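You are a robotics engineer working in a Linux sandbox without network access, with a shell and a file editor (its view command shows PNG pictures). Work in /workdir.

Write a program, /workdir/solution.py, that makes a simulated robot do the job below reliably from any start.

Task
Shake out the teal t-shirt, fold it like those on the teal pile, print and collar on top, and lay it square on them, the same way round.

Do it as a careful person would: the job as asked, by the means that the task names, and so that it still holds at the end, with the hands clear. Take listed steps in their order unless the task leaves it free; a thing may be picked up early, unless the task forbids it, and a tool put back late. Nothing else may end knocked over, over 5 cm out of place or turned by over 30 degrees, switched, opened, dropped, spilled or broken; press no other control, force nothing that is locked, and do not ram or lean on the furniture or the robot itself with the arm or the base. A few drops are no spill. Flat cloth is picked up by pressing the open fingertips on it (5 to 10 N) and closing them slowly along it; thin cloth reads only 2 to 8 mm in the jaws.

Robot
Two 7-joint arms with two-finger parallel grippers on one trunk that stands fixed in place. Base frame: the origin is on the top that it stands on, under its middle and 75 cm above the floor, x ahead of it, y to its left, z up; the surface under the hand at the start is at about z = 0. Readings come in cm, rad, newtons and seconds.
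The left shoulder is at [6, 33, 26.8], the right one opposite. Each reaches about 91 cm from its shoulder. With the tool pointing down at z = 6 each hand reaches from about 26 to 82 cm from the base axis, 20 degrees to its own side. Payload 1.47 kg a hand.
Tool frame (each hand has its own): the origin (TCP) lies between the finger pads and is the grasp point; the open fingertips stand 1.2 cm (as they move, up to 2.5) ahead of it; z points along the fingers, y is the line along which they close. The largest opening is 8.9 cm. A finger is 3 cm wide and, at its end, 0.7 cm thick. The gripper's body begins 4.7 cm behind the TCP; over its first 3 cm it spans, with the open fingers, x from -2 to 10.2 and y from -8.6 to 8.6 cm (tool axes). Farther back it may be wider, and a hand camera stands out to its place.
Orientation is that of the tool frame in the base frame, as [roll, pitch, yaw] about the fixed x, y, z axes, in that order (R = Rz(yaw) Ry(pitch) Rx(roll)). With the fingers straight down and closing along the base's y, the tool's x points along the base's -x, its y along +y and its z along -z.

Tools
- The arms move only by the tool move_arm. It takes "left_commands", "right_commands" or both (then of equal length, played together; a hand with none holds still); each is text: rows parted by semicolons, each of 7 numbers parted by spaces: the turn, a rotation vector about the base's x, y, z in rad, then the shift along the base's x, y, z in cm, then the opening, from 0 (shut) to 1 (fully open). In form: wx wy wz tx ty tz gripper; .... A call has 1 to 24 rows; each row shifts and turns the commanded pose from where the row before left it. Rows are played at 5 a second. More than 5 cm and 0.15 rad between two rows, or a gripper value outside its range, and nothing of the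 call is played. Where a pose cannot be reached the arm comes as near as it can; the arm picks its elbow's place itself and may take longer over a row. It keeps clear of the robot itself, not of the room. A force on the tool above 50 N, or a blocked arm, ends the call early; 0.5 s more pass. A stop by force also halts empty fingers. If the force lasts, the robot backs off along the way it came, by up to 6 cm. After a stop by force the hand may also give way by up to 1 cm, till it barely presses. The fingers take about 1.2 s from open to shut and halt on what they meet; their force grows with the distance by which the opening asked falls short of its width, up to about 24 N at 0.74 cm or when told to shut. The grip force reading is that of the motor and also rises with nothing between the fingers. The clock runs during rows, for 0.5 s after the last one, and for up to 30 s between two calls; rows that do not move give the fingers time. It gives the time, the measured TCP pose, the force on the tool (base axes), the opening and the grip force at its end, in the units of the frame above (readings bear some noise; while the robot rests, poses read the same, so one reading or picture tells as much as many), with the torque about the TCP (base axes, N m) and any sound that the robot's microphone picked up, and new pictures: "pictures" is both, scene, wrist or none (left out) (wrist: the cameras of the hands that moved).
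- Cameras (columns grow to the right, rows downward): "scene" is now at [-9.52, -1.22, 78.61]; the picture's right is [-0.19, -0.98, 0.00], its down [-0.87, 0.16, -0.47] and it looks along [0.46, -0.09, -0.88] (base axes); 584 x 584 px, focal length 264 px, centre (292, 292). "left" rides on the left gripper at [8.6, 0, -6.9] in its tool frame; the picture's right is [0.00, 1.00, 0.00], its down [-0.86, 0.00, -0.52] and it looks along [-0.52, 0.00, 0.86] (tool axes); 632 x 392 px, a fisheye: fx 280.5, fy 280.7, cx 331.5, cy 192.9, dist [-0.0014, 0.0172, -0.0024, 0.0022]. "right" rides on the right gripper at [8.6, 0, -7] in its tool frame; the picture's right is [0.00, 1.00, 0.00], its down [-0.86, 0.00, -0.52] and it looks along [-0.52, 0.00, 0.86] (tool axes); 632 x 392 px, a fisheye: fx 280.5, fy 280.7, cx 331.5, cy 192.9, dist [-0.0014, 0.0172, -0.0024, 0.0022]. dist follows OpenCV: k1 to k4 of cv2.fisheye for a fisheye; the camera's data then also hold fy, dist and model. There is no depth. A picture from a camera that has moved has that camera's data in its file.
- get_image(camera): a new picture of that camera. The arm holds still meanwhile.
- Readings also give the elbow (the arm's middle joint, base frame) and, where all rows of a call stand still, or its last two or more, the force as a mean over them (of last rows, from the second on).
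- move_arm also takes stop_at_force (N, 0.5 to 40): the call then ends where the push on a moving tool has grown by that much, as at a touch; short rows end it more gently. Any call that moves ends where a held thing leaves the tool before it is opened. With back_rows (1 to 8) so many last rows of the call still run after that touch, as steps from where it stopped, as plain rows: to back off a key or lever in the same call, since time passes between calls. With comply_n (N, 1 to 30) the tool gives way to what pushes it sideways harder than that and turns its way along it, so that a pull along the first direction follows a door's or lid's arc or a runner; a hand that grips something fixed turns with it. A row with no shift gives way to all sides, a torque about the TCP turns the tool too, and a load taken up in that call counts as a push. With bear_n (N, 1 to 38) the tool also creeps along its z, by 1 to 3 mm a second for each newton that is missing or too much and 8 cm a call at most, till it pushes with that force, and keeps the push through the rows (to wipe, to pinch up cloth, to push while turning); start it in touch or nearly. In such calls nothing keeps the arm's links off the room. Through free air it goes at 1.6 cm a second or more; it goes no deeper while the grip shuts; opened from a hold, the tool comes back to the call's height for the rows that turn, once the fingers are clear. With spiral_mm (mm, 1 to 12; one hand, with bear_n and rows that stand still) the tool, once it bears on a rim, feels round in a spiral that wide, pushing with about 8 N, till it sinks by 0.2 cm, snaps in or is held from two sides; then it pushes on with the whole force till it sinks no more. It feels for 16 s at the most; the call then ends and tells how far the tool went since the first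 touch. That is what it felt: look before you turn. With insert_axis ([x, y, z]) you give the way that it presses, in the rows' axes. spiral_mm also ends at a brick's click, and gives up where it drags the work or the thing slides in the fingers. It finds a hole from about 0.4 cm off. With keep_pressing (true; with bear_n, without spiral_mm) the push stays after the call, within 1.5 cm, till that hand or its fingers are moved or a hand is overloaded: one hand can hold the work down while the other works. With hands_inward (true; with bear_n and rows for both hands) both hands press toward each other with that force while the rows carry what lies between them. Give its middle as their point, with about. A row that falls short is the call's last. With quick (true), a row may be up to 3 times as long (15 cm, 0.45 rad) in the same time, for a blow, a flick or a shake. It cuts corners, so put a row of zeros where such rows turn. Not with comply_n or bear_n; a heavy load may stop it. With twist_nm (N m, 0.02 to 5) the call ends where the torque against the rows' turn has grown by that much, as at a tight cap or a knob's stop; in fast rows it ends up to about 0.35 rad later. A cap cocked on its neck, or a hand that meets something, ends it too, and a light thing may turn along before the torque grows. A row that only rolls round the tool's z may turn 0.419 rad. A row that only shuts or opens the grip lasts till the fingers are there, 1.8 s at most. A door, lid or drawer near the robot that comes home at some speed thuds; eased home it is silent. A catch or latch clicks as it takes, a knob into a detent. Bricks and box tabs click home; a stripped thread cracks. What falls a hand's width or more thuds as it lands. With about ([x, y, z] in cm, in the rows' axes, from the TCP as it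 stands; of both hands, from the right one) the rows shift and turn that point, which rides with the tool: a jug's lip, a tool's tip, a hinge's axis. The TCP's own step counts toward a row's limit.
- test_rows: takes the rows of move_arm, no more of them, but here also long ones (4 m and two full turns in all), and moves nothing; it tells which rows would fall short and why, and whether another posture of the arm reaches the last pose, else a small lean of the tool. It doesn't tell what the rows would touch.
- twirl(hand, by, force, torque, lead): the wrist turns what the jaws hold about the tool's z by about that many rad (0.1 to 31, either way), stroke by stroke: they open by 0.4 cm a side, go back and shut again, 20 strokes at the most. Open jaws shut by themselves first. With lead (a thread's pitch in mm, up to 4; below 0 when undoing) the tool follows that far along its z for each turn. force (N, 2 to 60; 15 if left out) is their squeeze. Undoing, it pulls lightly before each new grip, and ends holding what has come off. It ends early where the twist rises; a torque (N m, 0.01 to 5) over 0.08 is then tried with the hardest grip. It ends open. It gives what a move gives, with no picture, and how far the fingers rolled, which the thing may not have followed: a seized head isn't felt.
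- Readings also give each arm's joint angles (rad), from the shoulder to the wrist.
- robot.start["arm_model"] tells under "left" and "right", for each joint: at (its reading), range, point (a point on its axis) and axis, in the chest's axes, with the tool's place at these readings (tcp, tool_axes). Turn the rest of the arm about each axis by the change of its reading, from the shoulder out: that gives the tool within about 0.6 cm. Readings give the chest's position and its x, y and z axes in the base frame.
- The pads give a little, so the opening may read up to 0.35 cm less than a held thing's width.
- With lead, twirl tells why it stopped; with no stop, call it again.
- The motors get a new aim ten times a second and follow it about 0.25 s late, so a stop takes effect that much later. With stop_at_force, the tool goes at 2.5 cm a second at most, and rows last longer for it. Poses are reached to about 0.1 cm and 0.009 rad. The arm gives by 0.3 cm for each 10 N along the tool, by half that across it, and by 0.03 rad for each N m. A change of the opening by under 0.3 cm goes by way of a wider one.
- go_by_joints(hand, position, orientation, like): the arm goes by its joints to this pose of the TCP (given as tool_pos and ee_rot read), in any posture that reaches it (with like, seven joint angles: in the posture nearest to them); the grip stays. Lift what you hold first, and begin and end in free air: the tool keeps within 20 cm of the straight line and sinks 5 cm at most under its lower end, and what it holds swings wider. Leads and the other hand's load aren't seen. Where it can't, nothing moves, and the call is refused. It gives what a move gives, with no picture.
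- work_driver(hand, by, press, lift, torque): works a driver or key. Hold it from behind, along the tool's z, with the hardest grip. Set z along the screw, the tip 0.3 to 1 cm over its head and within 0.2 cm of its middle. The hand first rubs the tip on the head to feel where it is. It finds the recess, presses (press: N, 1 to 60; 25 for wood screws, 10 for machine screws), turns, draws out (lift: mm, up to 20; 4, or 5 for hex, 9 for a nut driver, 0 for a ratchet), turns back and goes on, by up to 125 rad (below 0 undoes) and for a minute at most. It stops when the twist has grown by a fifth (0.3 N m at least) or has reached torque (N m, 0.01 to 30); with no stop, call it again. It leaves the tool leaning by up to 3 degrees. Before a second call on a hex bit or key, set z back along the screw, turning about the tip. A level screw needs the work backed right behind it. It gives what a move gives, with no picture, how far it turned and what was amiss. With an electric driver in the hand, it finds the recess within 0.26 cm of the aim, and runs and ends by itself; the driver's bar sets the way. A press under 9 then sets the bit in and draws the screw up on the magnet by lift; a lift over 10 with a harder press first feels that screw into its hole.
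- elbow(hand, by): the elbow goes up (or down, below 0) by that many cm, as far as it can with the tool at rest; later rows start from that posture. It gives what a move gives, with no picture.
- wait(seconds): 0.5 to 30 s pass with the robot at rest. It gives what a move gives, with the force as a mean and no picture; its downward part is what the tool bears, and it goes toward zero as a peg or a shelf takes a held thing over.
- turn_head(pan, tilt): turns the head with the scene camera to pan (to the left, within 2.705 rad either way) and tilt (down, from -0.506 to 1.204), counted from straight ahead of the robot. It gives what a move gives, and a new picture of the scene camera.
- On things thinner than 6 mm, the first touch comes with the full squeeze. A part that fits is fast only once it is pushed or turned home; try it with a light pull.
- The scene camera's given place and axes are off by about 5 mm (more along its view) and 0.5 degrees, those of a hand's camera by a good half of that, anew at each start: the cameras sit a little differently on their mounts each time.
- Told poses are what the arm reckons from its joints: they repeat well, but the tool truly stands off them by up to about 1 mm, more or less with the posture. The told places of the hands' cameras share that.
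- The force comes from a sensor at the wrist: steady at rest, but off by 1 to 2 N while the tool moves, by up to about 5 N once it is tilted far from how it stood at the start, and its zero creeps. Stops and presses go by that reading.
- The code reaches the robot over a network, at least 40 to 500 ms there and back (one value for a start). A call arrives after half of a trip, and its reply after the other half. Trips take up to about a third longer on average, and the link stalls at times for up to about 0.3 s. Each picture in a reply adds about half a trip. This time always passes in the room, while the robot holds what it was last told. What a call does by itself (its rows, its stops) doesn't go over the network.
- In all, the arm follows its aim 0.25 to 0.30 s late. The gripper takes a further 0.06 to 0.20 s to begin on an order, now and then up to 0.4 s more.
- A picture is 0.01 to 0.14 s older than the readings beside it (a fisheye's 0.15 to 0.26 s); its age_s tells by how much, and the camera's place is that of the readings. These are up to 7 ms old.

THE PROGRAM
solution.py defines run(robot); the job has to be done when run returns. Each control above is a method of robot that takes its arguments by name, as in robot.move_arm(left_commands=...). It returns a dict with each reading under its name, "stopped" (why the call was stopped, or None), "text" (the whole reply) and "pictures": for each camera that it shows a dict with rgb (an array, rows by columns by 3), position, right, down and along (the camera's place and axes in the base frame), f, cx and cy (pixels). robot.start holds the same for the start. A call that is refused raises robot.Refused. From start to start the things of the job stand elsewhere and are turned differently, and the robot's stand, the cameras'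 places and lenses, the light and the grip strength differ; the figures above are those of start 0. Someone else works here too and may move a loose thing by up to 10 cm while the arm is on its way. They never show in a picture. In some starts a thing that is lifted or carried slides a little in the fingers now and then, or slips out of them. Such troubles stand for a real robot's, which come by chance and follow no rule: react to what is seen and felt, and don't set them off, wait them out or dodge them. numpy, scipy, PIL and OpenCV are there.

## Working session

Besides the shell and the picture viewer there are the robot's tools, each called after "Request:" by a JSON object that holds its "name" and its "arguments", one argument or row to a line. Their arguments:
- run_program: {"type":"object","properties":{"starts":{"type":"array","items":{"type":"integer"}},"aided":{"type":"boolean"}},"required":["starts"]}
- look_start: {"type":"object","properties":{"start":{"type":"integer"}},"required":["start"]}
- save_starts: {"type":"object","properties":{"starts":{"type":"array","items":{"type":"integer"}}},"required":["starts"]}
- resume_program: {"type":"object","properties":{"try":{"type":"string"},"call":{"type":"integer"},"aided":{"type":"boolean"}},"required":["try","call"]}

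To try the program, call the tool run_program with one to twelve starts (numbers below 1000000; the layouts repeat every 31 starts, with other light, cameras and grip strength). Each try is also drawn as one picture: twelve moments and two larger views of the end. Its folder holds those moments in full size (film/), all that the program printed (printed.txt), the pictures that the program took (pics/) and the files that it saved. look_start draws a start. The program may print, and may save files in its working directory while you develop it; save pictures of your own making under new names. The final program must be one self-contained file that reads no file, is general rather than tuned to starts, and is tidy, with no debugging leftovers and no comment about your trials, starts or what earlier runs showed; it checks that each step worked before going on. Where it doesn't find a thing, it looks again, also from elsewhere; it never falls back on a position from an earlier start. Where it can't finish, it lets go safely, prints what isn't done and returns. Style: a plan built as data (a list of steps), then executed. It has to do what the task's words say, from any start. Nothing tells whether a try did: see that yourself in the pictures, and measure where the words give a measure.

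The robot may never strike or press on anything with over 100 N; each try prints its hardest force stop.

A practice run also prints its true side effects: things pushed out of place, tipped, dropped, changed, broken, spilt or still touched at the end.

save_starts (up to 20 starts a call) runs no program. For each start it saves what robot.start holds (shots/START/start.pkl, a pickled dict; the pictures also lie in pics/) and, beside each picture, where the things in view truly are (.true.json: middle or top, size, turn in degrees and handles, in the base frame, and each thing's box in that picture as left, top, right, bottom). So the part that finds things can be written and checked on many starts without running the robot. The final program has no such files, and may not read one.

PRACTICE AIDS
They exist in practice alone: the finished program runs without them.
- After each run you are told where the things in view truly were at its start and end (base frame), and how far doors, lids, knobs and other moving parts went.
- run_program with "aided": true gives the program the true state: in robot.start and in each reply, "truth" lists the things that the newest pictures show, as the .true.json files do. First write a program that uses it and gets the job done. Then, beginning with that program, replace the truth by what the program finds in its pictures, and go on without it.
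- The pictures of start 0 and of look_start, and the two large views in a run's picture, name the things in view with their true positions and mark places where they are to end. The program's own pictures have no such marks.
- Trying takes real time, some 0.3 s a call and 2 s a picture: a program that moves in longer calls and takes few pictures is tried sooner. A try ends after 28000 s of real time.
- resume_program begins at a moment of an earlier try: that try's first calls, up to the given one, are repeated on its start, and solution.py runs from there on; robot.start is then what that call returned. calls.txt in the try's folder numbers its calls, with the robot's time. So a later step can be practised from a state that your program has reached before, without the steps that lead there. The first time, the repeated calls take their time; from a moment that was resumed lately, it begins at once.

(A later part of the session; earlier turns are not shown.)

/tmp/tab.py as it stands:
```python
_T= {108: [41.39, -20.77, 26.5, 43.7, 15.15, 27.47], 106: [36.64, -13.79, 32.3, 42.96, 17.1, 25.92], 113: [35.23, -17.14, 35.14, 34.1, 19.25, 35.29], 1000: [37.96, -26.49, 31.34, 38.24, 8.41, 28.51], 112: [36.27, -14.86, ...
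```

```bash
cd /workdir/dev; ls; wc -l src/*; cat mk2.sh; cat src/a_base.py
```

```text
cloth
e1.py
e10.py
e11.py
e12.py
e13.py
e14.py
e15.py
e16.py
e2.py
e3.py
e4.py
e5.py
e6.py
e7.py
e8.py
e9.py
fake.py
fake2.py
fake3.py
head.py
kin.py
lib.py
mk.sh
mk2.sh
p1.py
sheet0.py
src
src_013
t.py
toy.py
v1.py
v2.py
v3.py
v4.py
v5.py
vis.py
vw.py
  154 src/a_base.py
  197 src/b_find.py
  157 src/c_arms.py
  391 src/d_steps.py
   59 src/z_dev.py
  958 total
#!/bin/bash
# mk2.sh [variant file | final]
cd /workdir/dev/src
if [ "$1" = final ]; then cat [a-d]_*.py > /workdir/solution.py; else
python3 - > /tmp/tab.py <<'P'
import pickle,glob
T={}
for f in glob.glob('/workdir/shots/*/start.pkl'):
    n=int(f.split('/')[-2])
    if n>=100: p=pickle.load(open(f,'rb')); T[n]=[*p['right_tool_pos'],*p['left_tool_pos']]
print('_T=',T)
P
cat [a-d]_*.py z_dev.py /tmp/tab.py ${1:+../$1} > /workdir/solution.py; fi
python3 -m py_compile /workdir/solution.py
"""Shake out the teal t-shirt, fold it and lay it on the teal pile.

The shirt is never turned over. It is shaken out by one side and spread print up, then lifted by its
far fold line and laid down to and fro, which folds both sides under. The strip is lifted across its
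middle, which halves it, and is laid on the pile collar first. Lengths are in cm, angles in degrees.
"""
import math
from contextlib import suppress
from typing import Callable, NamedTuple

import cv2
import numpy as np
from scipy.ndimage import gaussian_filter1d
from scipy.spatial.transform import Rotation

HANDS = ("left", "right")
SIDE = {"left": 1, "right": -1}
SHOULDERS = {"left": np.array([6.0, 33.0]), "right": np.array([6.0, -33.0])}
TABLE_EDGE = 60


class Trouble(Exception):
    """A step did not work; the message tells what was seen or felt."""


# ---------------------------------------------------------------- plane geometry

def unit(v):
    return np.asarray(v, float) / np.linalg.norm(v)


def perp(v):
    return np.array([-v[1], v[0]])


def heading(v):
    return math.degrees(math.atan2(v[1], v[0]))


def way(angle):
    return np.array([math.cos(math.radians(angle)), math.sin(math.radians(angle))])


def nearest_angle(angle, to, period=180):
    return to + (angle - to + period / 2) % period - period / 2


def distance(a, b):
    return np.linalg.norm(np.subtract(a, b), axis=-1)


def fit_line(points):
    """A point and the direction of the line through most of the points."""
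    for _ in range(4):
        middle = points.mean(0)
        along = np.linalg.svd(points - middle, full_matrices=False)[2][0]
        miss = np.abs((points - middle) @ perp(along))
        points = points[miss <= max(0.25, 2 * np.median(miss))]
    return points.mean(0), along


# ---------------------------------------------------------------- pictures

MAP_FRONT, MAP_LEFT, MAP_SCALE = 66, 66, 6
MAP_SHAPE = (66 * MAP_SCALE, 156 * MAP_SCALE)
SPACING = 0.25      # between the points of an outline
CLOTH_Z = 0.4       # height at which the edge of cloth on the table is seen
TEAL = 0.06         # least excess of green over red in the cloth's colour


def to_table(cells):
    return np.array([MAP_FRONT, MAP_LEFT]) - (np.asarray(cells, float)[..., ::-1] + 0.5) / MAP_SCALE


def to_cells(points):
    return ((np.array([MAP_FRONT, MAP_LEFT]) - points) * MAP_SCALE - 0.5)[..., ::-1]


def project(picture, points):
    offset = points - np.asarray(picture["position"])
    x, y, z = (offset @ np.asarray(picture[axis]) for axis in ("right", "down", "along"))
    if picture.get("model") == "fisheye":
        radius = np.hypot(x, y) + 1e-9
        angle = np.arctan2(radius, z)
        scale = angle * np.polyval([*picture["dist"][::-1], 1], angle ** 2) / radius
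    else:
        scale = 1 / np.maximum(z, 1e-3)
    return (picture["cx"] + picture["f"] * x * scale,
            picture["cy"] + picture.get("fy", picture["f"]) * y * scale)


def top_view(picture, z):
    """The picture redrawn as a map of the level plane at height z."""
    cells = np.indices(MAP_SHAPE)[::-1].transpose(1, 2, 0)
    columns, rows = project(picture, np.dstack([to_table(cells), np.full(MAP_SHAPE, z)]))
    view = cv2.remap(picture["rgb"], columns.astype(np.float32), rows.astype(np.float32), cv2.INTER_CUBIC)
    return cv2.GaussianBlur(view.astype(np.float32), (0, 0), 0.8)


def excess(view, more, less):
    return (view[..., more] - view[..., less]) / (view[..., more] + view[..., less] + 12)


def square(size):
    return np.ones((round(size * MAP_SCALE) | 1,) * 2, np.uint8)


def filled(polygon):
    return cv2.fillPoly(np.zeros(MAP_SHAPE, np.uint8), [np.round(to_cells(polygon)).astype(np.int32)], 1)


def teal_mask(view):
    return cv2.morphologyEx((excess(view, 1, 0) > TEAL).astype(np.uint8), cv2.MORPH_OPEN, square(0.5))


def outlines(mask, least_area=150):
    """Evenly spaced, anticlockwise outlines of the mask's patches, the largest first."""
    found = []
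    contours = cv2.findContours(mask, cv2.RETR_EXTERNAL, cv2.CHAIN_APPROX_NONE)[0]
    for contour in sorted(contours, key=cv2.contourArea, reverse=True):
        if cv2.contourArea(contour) < least_area * MAP_SCALE ** 2:
            break
        points = gaussian_filter1d(to_table(contour[:, 0]), 1.2, axis=0, mode="wrap")
        if cv2.contourArea(points.astype(np.float32), oriented=True) < 0:
            points = points[::-1]
        points = np.vstack([points, points[:1]])
        run_length = np.r_[0, np.cumsum(distance(points[1:], points[:-1]))]
        even = np.arange(0, run_length[-1], SPACING)
        found.append(np.stack([np.interp(even, run_length, points[:, k]) for k in (0, 1)], 1))
    return found


def normals(outline):
    along = np.roll(outline, -6, 0) - np.roll(outline, 6, 0)
    return np.stack([along[:, 1], -along[:, 0]], 1) / (np.linalg.norm(along, axis=1, keepdims=True) + 1e-9)


def sharp_turns(outline, span, least):
    """Indices where the outline, seen over span points to each side, has a peak of convex turning."""
    before, after = outline - np.roll(outline, span, 0), np.roll(outline, -span, 0) - outline
    turn = np.degrees(np.arctan2(before[:, 0] * after[:, 1] - before[:, 1] * after[:, 0], (before * after).sum(1)))
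    peak = np.max([np.roll(turn, k) for k in range(2 - span, span - 1)], 0)
    return np.flatnonzero((turn > least) & (turn == peak))


def shows_print(picture, outline, z=CLOTH_Z):
    """Whether a large patch of the yellow print lies inside the outline."""
    view, hull = top_view(picture, z), cv2.convexHull(outline.astype(np.float32))[:, 0]
    inside = cv2.erode(filled(hull), square(3)) > 0
    cloth = np.median(view[inside & (excess(view, 1, 0) > TEAL)], axis=0)
    yellow = inside & (view[..., 0] > 1.6 * cloth[0]) & (view[..., 1] > cloth[1]) & (excess(view, 1, 2) > 0.2)
    return bool(outlines(cv2.dilate(yellow.astype(np.uint8), square(1.1)), 25))
```

```bash
cd /workdir/dev; cat src/b_find.py
```

```text
# ---------------------------------------------------------------- the pile

FOLDED_WIDTH, FOLDED_LENGTH, PILE_TOP = 26.6, 34.4, 3.9


class Pile(NamedTuple):
    fold: np.ndarray    # middle of the edge opposite the collar
    along: np.ndarray   # direction from the collar to that edge

    @property
    def middle(self):
        return self.fold - self.along * FOLDED_LENGTH / 2

    def corners(self, margin=0.0):
        along, across = self.along * (FOLDED_LENGTH / 2 + margin), perp(self.along) * (FOLDED_WIDTH / 2 + margin)
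        return self.middle + np.array([along + across, across - along, -along - across, along - across])

    def hides(self, picture):
        """The part of the table's map that the pile covers in this picture."""
        camera, corners = np.asarray(picture["position"]), self.corners(2.0)
        top = camera[:2] + (corners - camera[:2]) * camera[2] / (camera[2] - PILE_TOP)
        return filled(cv2.convexHull(np.vstack([corners, top]).astype(np.float32))[:, 0])


def spot_pile(picture):
    """Where the pile roughly is: a teal rectangle of a folded shirt's size with the print on it."""
    view = top_view(picture, PILE_TOP)
    teal = cv2.morphologyEx(teal_mask(view), cv2.MORPH_CLOSE, square(2.5)).astype(np.float32)
    yellow = teal * (excess(view, 0, 2) > 0.2)

    def mean(layer, width, length):
        return cv2.blur(layer, (round(width * MAP_SCALE), round(length * MAP_SCALE)), borderType=cv2.BORDER_CONSTANT)

    inside, with_rim = mean(teal, FOLDED_WIDTH, FOLDED_LENGTH), mean(teal, FOLDED_WIDTH + 8, FOLDED_LENGTH + 8)
    score = 2 * inside - 1.4 * with_rim + mean(yellow, 20, 24)
    cell = np.unravel_index(np.argmax(score), MAP_SHAPE)
    if inside[cell] < 0.6:
        raise Trouble("no teal pile in view")
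    return Pile(to_table(cell[::-1]) + (FOLDED_LENGTH / 2, 0), np.array([1.0, 0.0]))


def measure_pile(picture):
    """The pile's exact place and turn, from a picture taken above it."""
    rough = spot_pile(picture)
    edge = np.vstack(outlines(teal_mask(top_view(picture, PILE_TOP)) & filled(rough.corners(5.0)), 50))
    facing, (s, t) = normals(edge), (edge - rough.fold).T
    front = edge[(facing[:, 0] > 0.9) & (np.abs(s) < 4) & (np.abs(t) < FOLDED_WIDTH / 2 - 2)]
    if len(front) * SPACING < 12:
        raise Trouble("the pile's folded edge does not show")
    point, across = fit_line(front)
    directions, middles = [-perp(across * np.sign(across[1]))], []
    for side in (-1, 1):
        flank = edge[(side * facing[:, 1] > 0.9) & (np.abs(s + 14) < 11) & (np.abs(side * t - FOLDED_WIDTH / 2) < 4)]
        if len(flank) * SPACING > 10:
            on_flank, along = fit_line(flank)
            directions.append(along * np.sign(along[0]))
            middles.append(on_flank - side * perp(directions[-1]) * FOLDED_WIDTH / 2)
    if not middles:
        raise Trouble("the pile's sides do not show")
    middle, along = np.mean(middles, 0), unit(np.sum(directions, 0))
    return Pile(middle + along * ((point - middle) @ along), along)


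# ---------------------------------------------------------------- the shirt

NECK_WIDTH, NECK_DIP, SEAM_SLOPE, SHIRT_LENGTH = 14.8, 1.7, 22, 68


class Neck(NamedTuple):
    outline: np.ndarray
    tips: dict          # index of a collar tip in the outline, by the way (-1, 1) in which its seam runs on

    @property
    def middle(self):
        return self.outline[list(self.tips.values())].mean(0)

    def shoulder(self, side, along):
        """The point so far along a shoulder seam, and the direction that leads into the cloth."""
        def seam(length):
            return self.outline[(self.tips[side] + side * round(length / SPACING)) % len(self.outline)]
        return seam(along), side * perp(unit(seam(along + 1) - seam(max(along - 5, 1))))


def shirt_outline(picture, pile):
    found = outlines(teal_mask(top_view(picture, CLOTH_Z)) & (1 - pile.hides(picture)), 80)
    if not found:
        raise Trouble("no teal t-shirt in view")
    return found[0]


def find_neck(outline):
    """The shallow hollow between two tips from which the shoulder seams slope away."""
    count, tips, found = len(outline), sharp_turns(outline, 8, 22), []
    for first, second in ((i, j) for i in tips for j in tips if 11 <= (j - i) % count * SPACING <= 19.5):
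        hollow = outline[(first + np.arange((second - first) % count + 1)) % count] - outline[first]
        width, across = np.linalg.norm(hollow[-1]), unit(hollow[-1])
        wanted = NECK_DIP * (1 - np.abs(2 * hollow @ across / width - 1) ** 2.5)
        misfit = ((width - NECK_WIDTH) / 1.5) ** 2 + np.mean((hollow @ perp(across) - wanted) ** 2) / 0.25
        for tip, side in ((first, -1), (second, 1)):
            seam = outline[(tip + side * np.arange(4, 28)) % count] - outline[tip]
            slope = np.degrees(np.arctan2(seam @ perp(across), side * seam @ across))
            misfit += min(np.mean((slope - SEAM_SLOPE) ** 2) / 15 ** 2, 4)
        found.append((misfit, first, second))
    if not found or min(found)[0] > 10:
        raise Trouble("the collar does not show")
    return Neck(outline, {-1: min(found)[1], 1: min(found)[2]})


def square_corners(outline):
    """Right-angled corners with straight sides, each with the direction that leads into the cloth."""
    found = []
    for index in sharp_turns(outline, 10, 45):
        sides, bend = [], 0
        for side in (-1, 1):
            points = outline[(index + side * np.arange(4, 28)) % len(outline)]
            middle, along = fit_line(points)
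            sides.append(along * np.sign(along @ (middle - outline[index])))
            bend = max(bend, np.abs((points - middle) @ perp(along)).max())
        if abs(sides[0] @ sides[1]) < 0.3 and bend < 0.6:
            found.append((outline[index], unit(sides[0] + sides[1])))
    return found


def find_hem(outline, neck):
    """The far end of the straight edge well to the left of the collar, and its direction away from the robot."""
    edge = outline[(normals(outline)[:, 1] > 0.9) & (outline[:, 1] > neck.middle[1] + SHIRT_LENGTH - 10)]
    if len(edge) * SPACING < 20:
        raise Trouble("the hem does not lie straight")
    point, across = fit_line(edge)
    across = across * np.sign(across[0])
    beside_hem = outline[np.abs((outline - point) @ perp(across)) < 6]
    return point + across * np.percentile((beside_hem - point) @ across, 95), across


def find_hem_corner(outline, neck):
    """The hem's far corner, or where the hem leaves the table, and the direction that leads into the cloth."""
    corners = [corner for corner in square_corners(outline) if distance(corner[0], neck.middle) > 40]
    if outline[outline[:, 1] > neck.middle[1] + SHIRT_LENGTH - 10, 0].max(initial=0) > TABLE_EDGE - 1:
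        end, across = find_hem(outline, neck)
        corners.append((end, -unit(across + perp(across))))
    if not corners:
        raise Trouble("no corner of the hem shows")
    return max(corners, key=lambda corner: corner[0].sum())


def find_end(outline, side):
    """The cloth's outermost point to the left (1) or right (-1), and the direction that leads into the cloth."""
    index = np.argmax(side * outline[:, 1])
    around = np.take(normals(outline), index + np.arange(-16, 17), axis=0, mode="wrap")
    return outline[index], -unit(around.sum(0))


def still_there(picture, outline, spot):
    """Whether the stretch of the outline near the spot is the edge of flat or raised cloth in this picture, too."""
    near = np.argsort(distance(outline, spot))[:round(16 / SPACING)]
    cells = [np.round(to_cells(outline[near] + side * 1.3 * normals(outline)[near])).astype(int) for side in (-1, 1)]
    for z in (CLOTH_Z, 1.5, 2.6):
        view = top_view(picture, z)
        inner, outer = (view[tuple(np.clip(c[:, ::-1], 0, np.subtract(MAP_SHAPE, 1)).T)] for c in cells)
        cloth_outside = excess(outer, 1, 0) > TEAL
        table_inside = (excess(inner, 1, 0) < TEAL / 2) & (inner.sum(1) > 0.6 * np.percentile(outer.sum(1), 80))
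        if np.mean(cloth_outside | table_inside) < 0.35:
            return True
    return False


class Strip(NamedTuple):
    """The shirt with both sides folded under."""
    outline: np.ndarray
    collar: np.ndarray      # between the collar's tips
    along: np.ndarray       # from the collar to the hem
    length: float

    def edges(self, station):
        """The points of the far and of the near edge so far below the collar."""
        s, t = (self.outline - self.collar) @ self.along, (self.outline - self.collar) @ perp(self.along)
        level, base = t[np.abs(s - station) < 1.5], self.collar + self.along * station
        if not (level < 0).any() or not (level > 0).any():
            raise Trouble("the shirt is not one straight strip")
        return tuple(base + perp(self.along) * np.median(level[side * level > 0]) for side in (-1, 1))


def find_strip(outline):
    middle, along = outline.mean(0), np.linalg.svd(outline - outline.mean(0), full_matrices=False)[2][0]
    along = along * np.sign(along[1])
    for _ in range(2):
        s, t = (outline - middle) @ along, (outline - middle) @ perp(along)
        stations = np.arange(s.min() + 8, s.max() - 4, 2.0)
        centres = [(level.min() + level.max()) / 2 for level in (t[np.abs(s - station) < 1] for station in stations)]
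        slope, offset = np.polyfit(stations, centres, 1)
        middle, along = middle + perp(along) * offset, unit(along + perp(along) * slope)
    s, t = (outline - middle) @ along, (outline - middle) @ perp(along)
    collar = np.mean([outline[side * t > 3][np.argmin(s[side * t > 3])] for side in (-1, 1)], 0)
    hem = np.median(s[s > s.max() - 3])
    return Strip(outline, collar, along, hem - (collar - middle) @ along)
```

```bash
cd /workdir/dev; cat src/c_arms.py
```

```text
# ---------------------------------------------------------------- the arms

FINGERS_DOWN = Rotation.from_matrix([[-1, 0, 0], [0, 1, 0], [0, 0, -1]])
FINGERTIP = 2.5                     # how far the shut fingertips stand ahead of the TCP
ONE_LAYER, TWO_LAYERS = 0.12, 0.52  # least openings that the jaws read on a pinch of so much cloth


class Pose(NamedTuple):
    """An aim for a hand: its TCP, its yaw, how far the fingers lean toward x and y, and the opening."""
    x: float
    y: float
    z: float
    yaw: float = 90.0
    lean_x: float = 0.0
    lean_y: float = 0.0
    grip: float = 0.0

    @property
    def place(self):
        return np.array(self[:3])

    @property
    def turn(self):
        lean = Rotation.from_rotvec(np.radians([self.lean_y, -self.lean_x, 0]))
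        return lean * Rotation.from_euler("z", self.yaw, degrees=True) * FINGERS_DOWN

    def but(self, **changes):
        return self._replace(**changes)

    def shifted(self, x=0.0, y=0.0, z=0.0):
        return self._replace(x=self.x + x, y=self.y + y, z=self.z + z)

    def by_fingertips(self):
        """The aim that puts the fingertips where this one puts the TCP."""
        return self.shifted(*self.turn.apply([0, 0, -FINGERTIP]))


def bearing(hand, pose):
    return heading(pose.place[:2] - SHOULDERS[hand])


class Arms:
    def __init__(self, robot):
        self.robot, self.reading, self.aim = robot, robot.start, {}
        self.least_width = {}   # for each hand that holds cloth
        for hand in HANDS:
            self.aim[hand] = Pose(*self.place(hand), grip=1.0)

    def place(self, hand):
        return np.array(self.reading[hand + "_tool_pos"], float)

    def turn(self, hand):
        return Rotation.from_euler("xyz", self.reading[hand + "_ee_rot"])

    def look(self, camera):
        return self.robot.get_image(camera=camera)["pictures"][camera]

    def holds(self, hand):
        return hand in self.least_width and self.reading[hand + "_width"] >= ONE_LAYER

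    def check_hold(self):
        for hand, least in self.least_width.items():
            if self.reading[hand + "_width"] < least:
                raise Trouble(f"the {hand} hand " + ("holds too little cloth" if self.holds(hand) else "is empty"))

    def rows(self, hand, path):
        """The rows that lead from where the hand is along the path."""
        places = [self.place(hand), *(pose.place for pose in path)]
        turns = [self.turn(hand), *(pose.turn for pose in path)]
        return [np.r_[(turns[k + 1] * turns[k].inv()).as_rotvec(), places[k + 1] - places[k], pose.grip]
                for k, pose in enumerate(path)]

    def send(self, paths, **options):
        rows = {hand: self.rows(hand, path) for hand, path in paths.items()}
        limit = 3 if options.get("quick") else 1
        parts = math.ceil(max(max(np.linalg.norm(r[0][:3]) / 0.147, np.linalg.norm(r[0][3:6]) / 4.9) / limit
                              for r in rows.values()) + 1e-9)
        for hand, (first, *rest) in rows.items():
            steps = [np.r_[first[:6] / parts, first[6]]] * parts + rest
            options[hand + "_commands"] = "; ".join(" ".join(f"{v:.4f}" for v in row) for row in steps)
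        self.reading = self.robot.move_arm(**options)
        for hand, path in paths.items():
            self.aim[hand] = min(path, key=lambda pose: distance(pose.place, self.place(hand))) \
                if self.reading["stopped"] else path[-1]

    def play(self, paths, **options):
        """Follows equally long paths, and goes on once after a stop that left no load on the hands."""
        resumed = False
        while count := len(next(iter(paths.values()))):
            size = math.ceil(count / math.ceil(count / 22))
            self.send({hand: path[:size] for hand, path in paths.items()}, **options)
            self.check_hold()
            if stop := self.reading["stopped"]:
                if resumed or "blocked" in stop or any(np.linalg.norm(self.reading[h + "_force"]) > 12 for h in paths):
                    raise Trouble(stop)
                resumed, size = True, min(path.index(self.aim[hand]) for hand, path in paths.items())
            else:
                for hand in paths:
                    if distance(self.place(hand), self.aim[hand].place) > 3:
                        raise Trouble(f"the {hand} hand fell short of its aim")
            paths = {hand: path[size:] for hand, path in paths.items()}

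    def go(self, *waypoints, step=4.5):
        """Moves straight from waypoint to waypoint; each is a pose for the left hand, the right one, or both."""
        hands = [hand for hand in HANDS if any(hand in waypoint for waypoint in waypoints)]
        now, paths = {hand: np.array(self.aim[hand]) for hand in hands}, {hand: [] for hand in hands}
        for waypoint in waypoints:
            goal = {hand: np.array(waypoint.get(hand, now[hand])) for hand in hands}
            count = max(1, *(math.ceil(max(distance(goal[h][:3], now[h][:3]) / step,
                                           distance(goal[h][3:6], now[h][3:6]) / 7.2)) for h in hands))
            for hand in hands:
                paths[hand] += [Pose(*row) for row in np.linspace(now[hand], goal[hand], count + 1)[1:]]
            now = goal
        self.play(paths)

    def swing(self, poses):
        """Goes by the joints, elbow up and with the wrist wound so that the later turns stay in its range."""
        waiting = list(poses)
        for _ in range(2 * len(poses)):
            hand = waiting.pop(0)
            pose = poses[hand]
            shoulder, wrist = -SIDE[hand] * np.radians(bearing(hand, pose) + np.array([0, 180 - pose.yaw]))
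            like = [float(shoulder), -0.3, 0, 2.1, 0, 1.3, float(wrist)]
            try:
                self.reading = self.robot.go_by_joints(hand=hand, position=pose.place.tolist(), like=like,
                                                       orientation=pose.turn.as_euler("xyz").tolist())
                self.aim[hand] = pose.but(grip=self.aim[hand].grip)
            except self.robot.Refused:
                waiting.append(hand)
            if not waiting:
                return
        raise Trouble(f"the {waiting[0]} hand cannot get above the shirt")

    def keep_elbows_up(self):
        """Raises an elbow that has sagged backward or outward, where the room is."""
        for hand in HANDS:
            x, y, z = self.reading[hand + "_elbow"]
            if z < 55 and (x < -3 or abs(y) > 50):
                try:
                    self.reading = self.robot.elbow(hand=hand, by=min(56.5 - z, 12))
                except self.robot.Refused:
                    pass

    def pinch(self, hands, force, least_width):
        """Presses the open fingertips on the cloth and shuts them along it."""
        self.send({hand: [self.aim[hand]] * 3 + [self.aim[hand].but(grip=0.0)] for hand in hands}, bear_n=force)
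        for hand in hands:
            self.aim[hand] = Pose(*self.place(hand), *self.aim[hand][3:6])
            self.least_width[hand] = least_width
        self.check_hold()

    def let_go(self, grip=0.45, hands=HANDS):
        for hand in hands:
            self.least_width.pop(hand, None)
        self.go({hand: self.aim[hand].but(grip=max(grip, self.aim[hand].grip)) for hand in hands})
```

```bash
cd /workdir/dev; head -c 29000 src/d_steps.py
```

```text
# ---------------------------------------------------------------- the steps

BESIDE_PILE = 50.8          # from the pile's middle to that of the spread shirt
SIDE_SPAN = 55.8            # between the hands when they hold a shoulder and a hem corner
FARTHEST_PINCH = 57.3       # x up to which both fingertips are on the table
STRIP_X = 40.5              # where the strip's centre line is laid
HEM_WIDTH, COLLAR_WIDTH = 25.4, 23.0    # of the strip; its collar end widens while it hangs
HALF_LINE = 36.0            # how far below the collar the strip is pinched
FAR_INSET, NEAR_INSET, TILT, TAUT = 5.0, 5.0, 0.0, 0.5
HALF_GRIP, HALF_FORCE = 0.76, 8
SKEW, DRAG, LAST_BACK = 1, 2.5, 25
C_DEPTH, C_GRIP, C_FORCE = 5.2, 0.78, 7
FLAP, ON_SEAM = 11.0, 6.0
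WRIST_SPARE = 35            # by which a hand's yaw must exceed its bearing for the wrist to stay in its range
APART = 12                  # lean that keeps the wrists apart when the hands are close


def both(left, right):
    return {"left": left, "right": right}


def edge_pinch(point, inward, depth, grip=0.45):
    """Open fingers so far inside a point of the cloth's edge, closing along that edge."""
    x, y = point + depth * inward
    return Pose(min(x, FARTHEST_PINCH), y, 3.4, nearest_angle(heading(inward), 90), grip=grip)


class Job:
    def __init__(self, robot):
        self.robot, self.arms = robot, Arms(robot)
        self.pile = self.outline = self.span = self.pinches = None

    @property
    def lane(self):
        """The y about which the shirt is spread and folded."""
        return self.pile.middle[1] - BESIDE_PILE

    def search(self, hand, finder):
        """What the finder finds in the hand's picture; failing that, in pictures from nearby."""
        home = self.arms.aim[hand]
        for shift in ((0, 0, 0), (3, 0, 8), (4, -8, 4), (4, 8, 4)):
            if any(shift):
                self.arms.go({hand: home.shifted(*shift)})
            try:
                return finder(self.arms.look(hand))
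            except Trouble as trouble:
                missed = trouble
        self.arms.go({hand: home})
        raise missed

    def shirt_in(self, picture):
        return shirt_outline(picture, self.pile)

    def take(self, poses, seen=None, force=7, least_width=ONE_LAYER, via=()):
        """Lowers the open fingers on the cloth, makes sure that it still lies as seen, and pinches it."""
        poses = {hand: pose.but(yaw=max(pose.yaw, bearing(hand, pose) + WRIST_SPARE)) for hand, pose in poses.items()}
        self.arms.go(*via, {hand: pose.shifted(z=7) for hand, pose in poses.items()}, poses)
        for hand, outline in (seen or {}).items():
            if not still_there(self.arms.look(hand), outline, poses[hand].place[:2]):
                raise Trouble("the shirt no longer lies where it was seen")
        self.span = distance(*(aim[:2] for aim in self.arms.aim.values()))
        self.arms.pinch(poses, force, least_width)

    def abreast(self, x, z, span, lean=0.0, aside=0.0):
        """Both hands at one x and z, to the sides of the lane."""
        return {hand: Pose(x, self.lane + aside + SIDE[hand] * span / 2, z, lean_x=lean) for hand in HANDS}

    def parked(self, hand):
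        return Pose(46, self.lane + SIDE[hand] * 52, 34, 100, grip=1)


def survey(job):
    for turn in (None, (0.0, 1.05), (0.4, 0.95), (-0.4, 0.95)):
        if turn:
            job.robot.turn_head(pan=turn[0], tilt=turn[1])
        try:
            picture = job.arms.look("scene")
            job.pile = spot_pile(picture)
            job.outline = job.shirt_in(picture)
            return
        except Trouble as trouble:
            missed = trouble
    raise missed


def take_by_side(job):
    """The right hand pinches the far shoulder, the left one the far corner of the hem."""
    def hem_corner(picture):
        outline = job.shirt_in(picture)
        return outline, find_hem_corner(outline, neck)

    left_end, right_end = (find_end(job.outline, SIDE[hand])[0] for hand in HANDS)
    job.arms.swing(both(Pose(np.clip(left_end[0], 32, 50), left_end[1] - 3, 20, lean_x=-15),
                        Pose(np.clip(right_end[0] + 4, 39, 50), min(right_end[1] + 3, left_end[1] - 35), 24)))
    neck = job.search("right", lambda picture: find_neck(job.shirt_in(picture)))
    outline, corner = job.search("left", hem_corner)
    job.take(both(edge_pinch(*corner, C_DEPTH, C_GRIP), edge_pinch(*neck.shoulder(1, 12), 2.2)), both(outline, neck.outline), C_FORCE)


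def shake(job, span, aside=0.0):
    """Lifts the shirt taut, carries it beyond the table's edge and shakes it there."""
    high, low = job.abreast(68, 52, span, 45, aside), job.abreast(68, 40, span, 45, aside)
    job.arms.go(job.abreast(40, 30, np.clip(job.span, 46, span), 0, aside), job.abreast(46, 53, span - 5, 20, aside), high)
    beats = [low, low, high, high] * 2 + [low]
    job.arms.play({hand: [beat[hand] for beat in beats] for hand in HANDS}, quick=True)


def shake_out(job):
    shake(job, SIDE_SPAN)


def spread(job):
    """Draws the shirt over the table's edge toward the robot, so that it lies flat."""
    def at(x, z, lean, hem_ahead=0):
        poses = job.abreast(x, z, SIDE_SPAN, lean)
        return both(poses["left"].shifted(x=-hem_ahead), poses["right"])

    job.arms.go(at(66, 14, 10), at(48, 7, -15), at(29, 6, -35, 3.2), at(23.5, 5, -40, 4.6))
    job.arms.let_go()
    job.arms.go({hand: aim.shifted(x=3, z=6) for hand, aim in job.arms.aim.items()})


def take_by_fold_line(job):
    """Pinches the shoulder and the hem where the far side is to be folded under."""
    def collar(picture):
        outline = job.shirt_in(picture)
        if not shows_print(picture, outline):
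            raise Trouble("the print is not on top")
        return find_neck(outline)

    def hem(picture):
        outline = job.shirt_in(picture)
        return outline, *find_hem(outline, neck)

    job.arms.go(both(Pose(43, job.lane + 26, 30, grip=0.45), Pose(43, job.lane - 26, 37, grip=0.45)))
    neck = job.search("right", collar)
    outline, corner, across = job.search("left", hem)
    poses = both(edge_pinch(corner - across * FLAP, -perp(across), 3, 0.5), edge_pinch(*neck.shoulder(1, ON_SEAM), 3))
    job.take({hand: pose.but(yaw=90) for hand, pose in poses.items()}, both(outline, neck.outline))


def fold_sides(job):
    """The far side drops behind the lifted fold line; the near one is laid down first and then covered."""
    span, widths = job.span + 2, both(HEM_WIDTH, COLLAR_WIDTH)

    def at(x, z, lean, slack=0):
        return job.abreast(x, z, span - slack, lean, aside=-1)

    job.arms.go(at(50, 20, 0, slack=2), at(49.5, 54, 20))
    job.arms.go(at(49.5, 52, 15), {hand: pose.shifted(x=-widths[hand] / 2, z=widths[hand])
                                   for hand, pose in at(STRIP_X + 0.7, 4.7, -28).items()}, step=3)
    job.arms.go({hand: pose.shifted(x=widths[hand] / 2) for hand, pose in at(STRIP_X + 0.9, 4.5, -35).items()}, step=3)
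    job.arms.let_go(0.3)
    job.arms.go({hand: aim.shifted(x=3, z=4.5) for hand, aim in job.arms.aim.items()})


def take_by_half_line(job):
    """Pinches both layers of the strip at two points across its middle."""
    def neat_strip(picture):
        strip = find_strip(job.shirt_in(picture))
        widths = [distance(*strip.edges(station)) for station in range(8, 62, 6)]
        if abs(strip.length - SHIRT_LENGTH) > 5 or np.abs(np.subtract(widths, FOLDED_WIDTH)).max() > 5:
            raise Trouble("the sides are not folded under evenly")
        if not shows_print(picture, strip.outline):
            raise Trouble("the print is not on top")
        return strip

    pile_y = job.pile.middle[1]
    job.arms.go(both(Pose(50, pile_y - 12, 25, 110, grip=1), Pose(52, job.lane - 21, 25, 130, grip=1)),
                both(Pose(45, pile_y, 38, 180, grip=1), Pose(49, job.lane - 1, 36, 185, grip=1)))
    job.pile = job.search("left", measure_pile)
    strip = job.search("right", neat_strip)
    far, near = strip.edges(HALF_LINE)
    far, near = far + unit(near - far) * FAR_INSET, near + unit(far - near) * NEAR_INSET
    job.pinches = ((far + near) / 2, nearest_angle(heading(far - near), 180) + SKEW, distance(far, near))
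    clear_of_pile = {"left": Pose(36, job.lane + 19, 25, 180, APART, grip=HALF_GRIP)}
    job.take(across_strip(*job.pinches, z=1.3, grip=HALF_GRIP), both(strip.outline, strip.outline),
             HALF_FORCE, TWO_LAYERS, via=[clear_of_pile])


def across_strip(middle, yaw, span, z, left_back=0.0, right_in=APART, grip=0.0):
    """Fingertips to both sides of the middle, leaning toward each other; the left ones also toward the collar."""
    out = way(yaw)
    tilt = TILT * np.clip((z - 8) / 20, 0, 1) / 2
    left = Pose(*(middle + out * span / 2), z - tilt, yaw, *(perp(out) * left_back - out * APART), grip)
    right = Pose(*(middle - out * span / 2), z + tilt, yaw + 5, *(out * right_in), grip)
    return both(left.by_fingertips(), right.by_fingertips())


def halve(job):
    """Lifts the strip until both halves hang side by side."""
    middle, yaw, span = job.pinches
    job.arms.go(across_strip(middle, yaw, span + TAUT, 14, 18),
                across_strip(np.array([middle[0] - 3, max(middle[1], -12)]), yaw, span + TAUT, 40, 30), step=3.5)
    job.arms.keep_elbows_up()


def lay_on_pile(job):
    """Turns the shirt in the air, sets its ends on the pile's collar edge and lays it down toward the fold."""
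    middle, yaw, span = job.pinches
    pile, span = job.pile, span + TAUT
    pile_yaw = heading(pile.along) + 90
    stretch = float(np.clip(2.4 * (pile.fold[1] - span / 2 - 17), APART, 42))   # lean that the right arm's reach needs

    def over_pile(before_fold, height, left_back, spare):
        return across_strip(pile.fold - pile.along * before_fold + perp(pile.along) * (FAR_INSET - NEAR_INSET) / 2, pile_yaw, span, PILE_TOP + height, left_back,
                            max(APART, stretch - spare))

    halfway = np.array([35, (middle[1] + pile.fold[1]) / 2 - 3])
    job.arms.go(across_strip(halfway, (yaw + pile_yaw) / 2, span, 42, 36),
                over_pile(31, 38, 38, 7), over_pile(35, 36.5, 38, 7), step=3)
    job.arms.keep_elbows_up()
    job.arms.go(over_pile(35, 35.5 - DRAG, 38, 7), over_pile(19.5 + DRAG, 19.5, 30, 12),
                over_pile(3.4 + DRAG, 3, LAST_BACK, 0), over_pile(3.0, 2.6, LAST_BACK, 0), step=2.5)
    job.arms.let_go(0.3)
    left, right = job.arms.aim.values()
    job.arms.go(both(left.shifted(x=2, y=1, z=7), right.shifted(x=-1, y=-5, z=6)))


def pat_flat(job):
    """Presses the fold flat, and the place where the sleeves lie inside."""
    pile = job.pile
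    job.arms.go({"right": Pose(44, pile.middle[1] - 35, 26, 95, grip=1)})
    for before_fold, height, lean in ((2.5, 1.4, 0), (23, 2.0, -20)):
        for aside in (8.5, -8.5):
            spot = pile.fold - pile.along * before_fold + perp(pile.along) * aside
            pose = Pose(*spot, PILE_TOP + height, 180, lean, grip=0.6).by_fingertips()
            job.arms.go(*({"left": pose.shifted(z=z)} for z in (7, 0, 0, 7)), step=3.5)


def inspect(job):
    """Looks at the pile from above and compares the shirt's edges with the pile's."""
    pile = job.pile
    job.arms.go({"left": Pose(45, pile.middle[1], 40, 180, grip=1)})
    picture = job.arms.look("left")
    found = outlines(teal_mask(top_view(picture, PILE_TOP + 1.5)) & filled(pile.corners(15)))
    if not found or not shows_print(picture, found[0], PILE_TOP + 1.5):
        raise Trouble("the print does not show on the pile")
    s, t = (found[0] - pile.middle) @ pile.along, (found[0] - pile.middle) @ perp(pile.along)
    over = max(np.abs(s).max() - FOLDED_LENGTH / 2 - 1.4, np.abs(t).max() - FOLDED_WIDTH / 2 - 1)
    if over > 2.5:
        raise Trouble(f"the shirt overhangs the pile by {over:.1f} cm")


# ---------------------------------------------------------------- a shirt that has slipped or lies crumpled

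def trail(job, hand):
    """Lifts the shirt by one hand and lays it down lengthwise, trailing from that hand's side."""
    arms, other = job.arms, "left" if hand == "right" else "right"
    arms.let_go(hands=[other])
    arms.least_width[hand] = ONE_LAYER
    free = arms.aim[other]
    arms.go({other: free.but(y=free.y + 10 * SIDE[other], z=min(free.z + 5, 44))}, {other: job.parked(other)})
    x, y, z = arms.place(hand)
    if hand == "right":
        path = [Pose(43, job.lane + 20, 80, 90, 50, 50), Pose(45, job.lane - 20, 42, 90, 10, 10), Pose(47, job.lane - 60, 5)]
    else:
        path = [Pose(43, -4, 78, 90, 50, -45), Pose(44, job.lane + 36, 45, 90, 10), Pose(44, job.lane + 24, 7)]
    arms.go(*({hand: pose} for pose in [arms.aim[hand].but(x=np.clip(x, 30, 56), z=max(z, 45), lean_x=20), *path]))
    arms.let_go(hands=[hand])
    arms.go({hand: arms.aim[hand].shifted(z=12)})


def back_off(job):
    """Lays down what still hangs from a hand, lets go and raises the hands."""
    arms = job.arms
    carriers = [hand for hand in HANDS if arms.holds(hand) and arms.place(hand)[2] > 8]
    arms.least_width = {}
    if carriers:
        trail(job, carriers[-1])
    arms.let_go()
    arms.go({hand: aim.but(z=max(aim.z, 14)) for hand, aim in arms.aim.items()})


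def take_off_pile(job):
    spot = job.pile.fold - job.pile.along * 25 - perp(job.pile.along) * 8
    job.arms.go({"left": job.parked("left").shifted(y=12)})
    job.take({"right": Pose(*spot, PILE_TOP + 5, grip=0.45)})
    trail(job, "right")


def end_pinch(job, hand, side):
    """Looks closely at the left or right end of the shirt and gives the pinch that takes it."""
    x, y = find_end(job.outline, side)[0]
    job.arms.go({hand: Pose(np.clip(x, 38, 54), y - 3 * side, 24, grip=0.45)})
    return edge_pinch(*find_end(job.search(hand, job.shirt_in), side), 3.8)


def draw_out(job):
    """Trails the shirt by one end after the other until it lies at its full, diagonal length."""
    for _ in range(4):
        job.arms.go(both(job.parked("left"), Pose(48, job.lane - 16, 40, 180, grip=1)))
        job.outline = job.search("right", job.shirt_in)
        trailed = job.outline[:, 1].min() < job.lane - 54
        if trailed and np.ptp(job.outline[:, 1]) > SHIRT_LENGTH - 2:
            return
        job.take({"right": end_pinch(job, "right", 1 if trailed else -1)})
        trail(job, "right")
    raise Trouble("it does not unfold")


def take_by_ends(job):
    job.take({hand: end_pinch(job, hand, SIDE[hand]) for hand in reversed(HANDS)})


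def lay_open(job):
    """Shakes the shirt by its diagonal and lays its hanging side on the table; the left hand keeps hold."""
    span = min(job.span, 72)
    aside = 37 - span / 2
    shake(job, span, aside)
    job.arms.go(job.abreast(50, 56, span, 20, aside), job.abreast(26, 53, span, -20, aside))
    job.arms.go(job.abreast(64, 14, span, 0, aside), step=3)
    job.arms.go({"right": job.arms.aim["right"].but(x=54, z=6)})
    job.arms.let_go(hands=["right"])


def take_by_shoulder(job):
    """The right hand pinches the shoulder on the side whose hem corner the left hand holds."""
    job.arms.go({"right": job.arms.aim["right"].shifted(z=12)}, {"right": Pose(49, job.lane - 10, 38, 180, grip=1)})
    outline = job.search("right", job.shirt_in)
    corner = job.arms.place("left")[:2] + (job.arms.place("left")[2] - FINGERTIP, 0)    # were it laid flat
    try:
        neck = find_neck(outline)
        shoulder = min((neck.shoulder(side, 12) for side in (-1, 1)), key=lambda found: found[0][0])
        reversed_ends = neck.middle[1] > job.lane + 2
    except Trouble:
        inward = -normals(outline)
        misfit = np.abs(distance(outline + 2.2 * inward, corner) - SIDE_SPAN - 2.5)
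        index = np.argmin(np.maximum(misfit, 0.3) * 20 + outline[:, 0])
        shoulder, reversed_ends = (outline[index], inward[index]), False
    job.take({"right": edge_pinch(*shoulder, 2.2)})
    if reversed_ends:
        trail(job, "right")
        raise Trouble("its collar lay to the left")


# ---------------------------------------------------------------- the plan

class Step(NamedTuple):
    what: str
    do: Callable
    again_from: tuple = ()      # the steps to go on from after its first, second, ... failure


PLAN = [
    Step("find the shirt and the pile", survey),
    Step("take the shirt by a shoulder and a hem corner", take_by_side, (survey, survey, draw_out) * 2),
    Step("shake it out", shake_out, (draw_out,) * 3),
    Step("spread it", spread, (draw_out,) * 3),
    Step("take it by its far fold line", take_by_fold_line, (take_by_fold_line, survey) * 4),
    Step("fold its sides under", fold_sides, (draw_out,) * 3),
    Step("take it across its middle", take_by_half_line, (take_by_half_line, take_by_half_line, draw_out) * 2),
    Step("fold it in half", halve, (draw_out,) * 2),
    Step("lay it on the pile", lay_on_pile, (draw_out,) * 2),
    Step("pat it flat", pat_flat, (inspect,)),
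    Step("see that it lies square", inspect, (take_off_pile,)),
]

UNTANGLE = [
    Step("take it off the pile", take_off_pile, (take_off_pile,)),
    Step("draw it out to its length", draw_out, (draw_out,) * 3),
    Step("take it by both ends", take_by_ends, (draw_out,) * 4),
    Step("lay it open", lay_open, (draw_out,) * 3),
    Step("take it by a shoulder again", take_by_shoulder, (draw_out,) * 4),
    *PLAN[2:],
]


def steps_from(first):
    return next(steps[k:] for steps in (PLAN, UNTANGLE) for k, step in enumerate(steps) if step.do is first)


def run(robot):
    job, to_do = Job(robot), list(PLAN)
    ways_on = {step.do: list(step.again_from) for step in PLAN + UNTANGLE}
    while to_do:
        step = to_do[0]
        try:
            step.do(job)
            to_do.pop(0)
        except (Trouble, robot.Refused) as trouble:
            print(f"Could not {step.what}: {trouble}.")
            for _ in range(2):
                with suppress(Trouble, robot.Refused):
                    back_off(job)
                    break
            if not ways_on[step.do]:
                print("Not done: " + "; ".join(step.what for step in to_do) + ".")
                return
            to_do = steps_from(ways_on[step.do].pop(0))
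    print("The shirt lies folded on the pile.")
```

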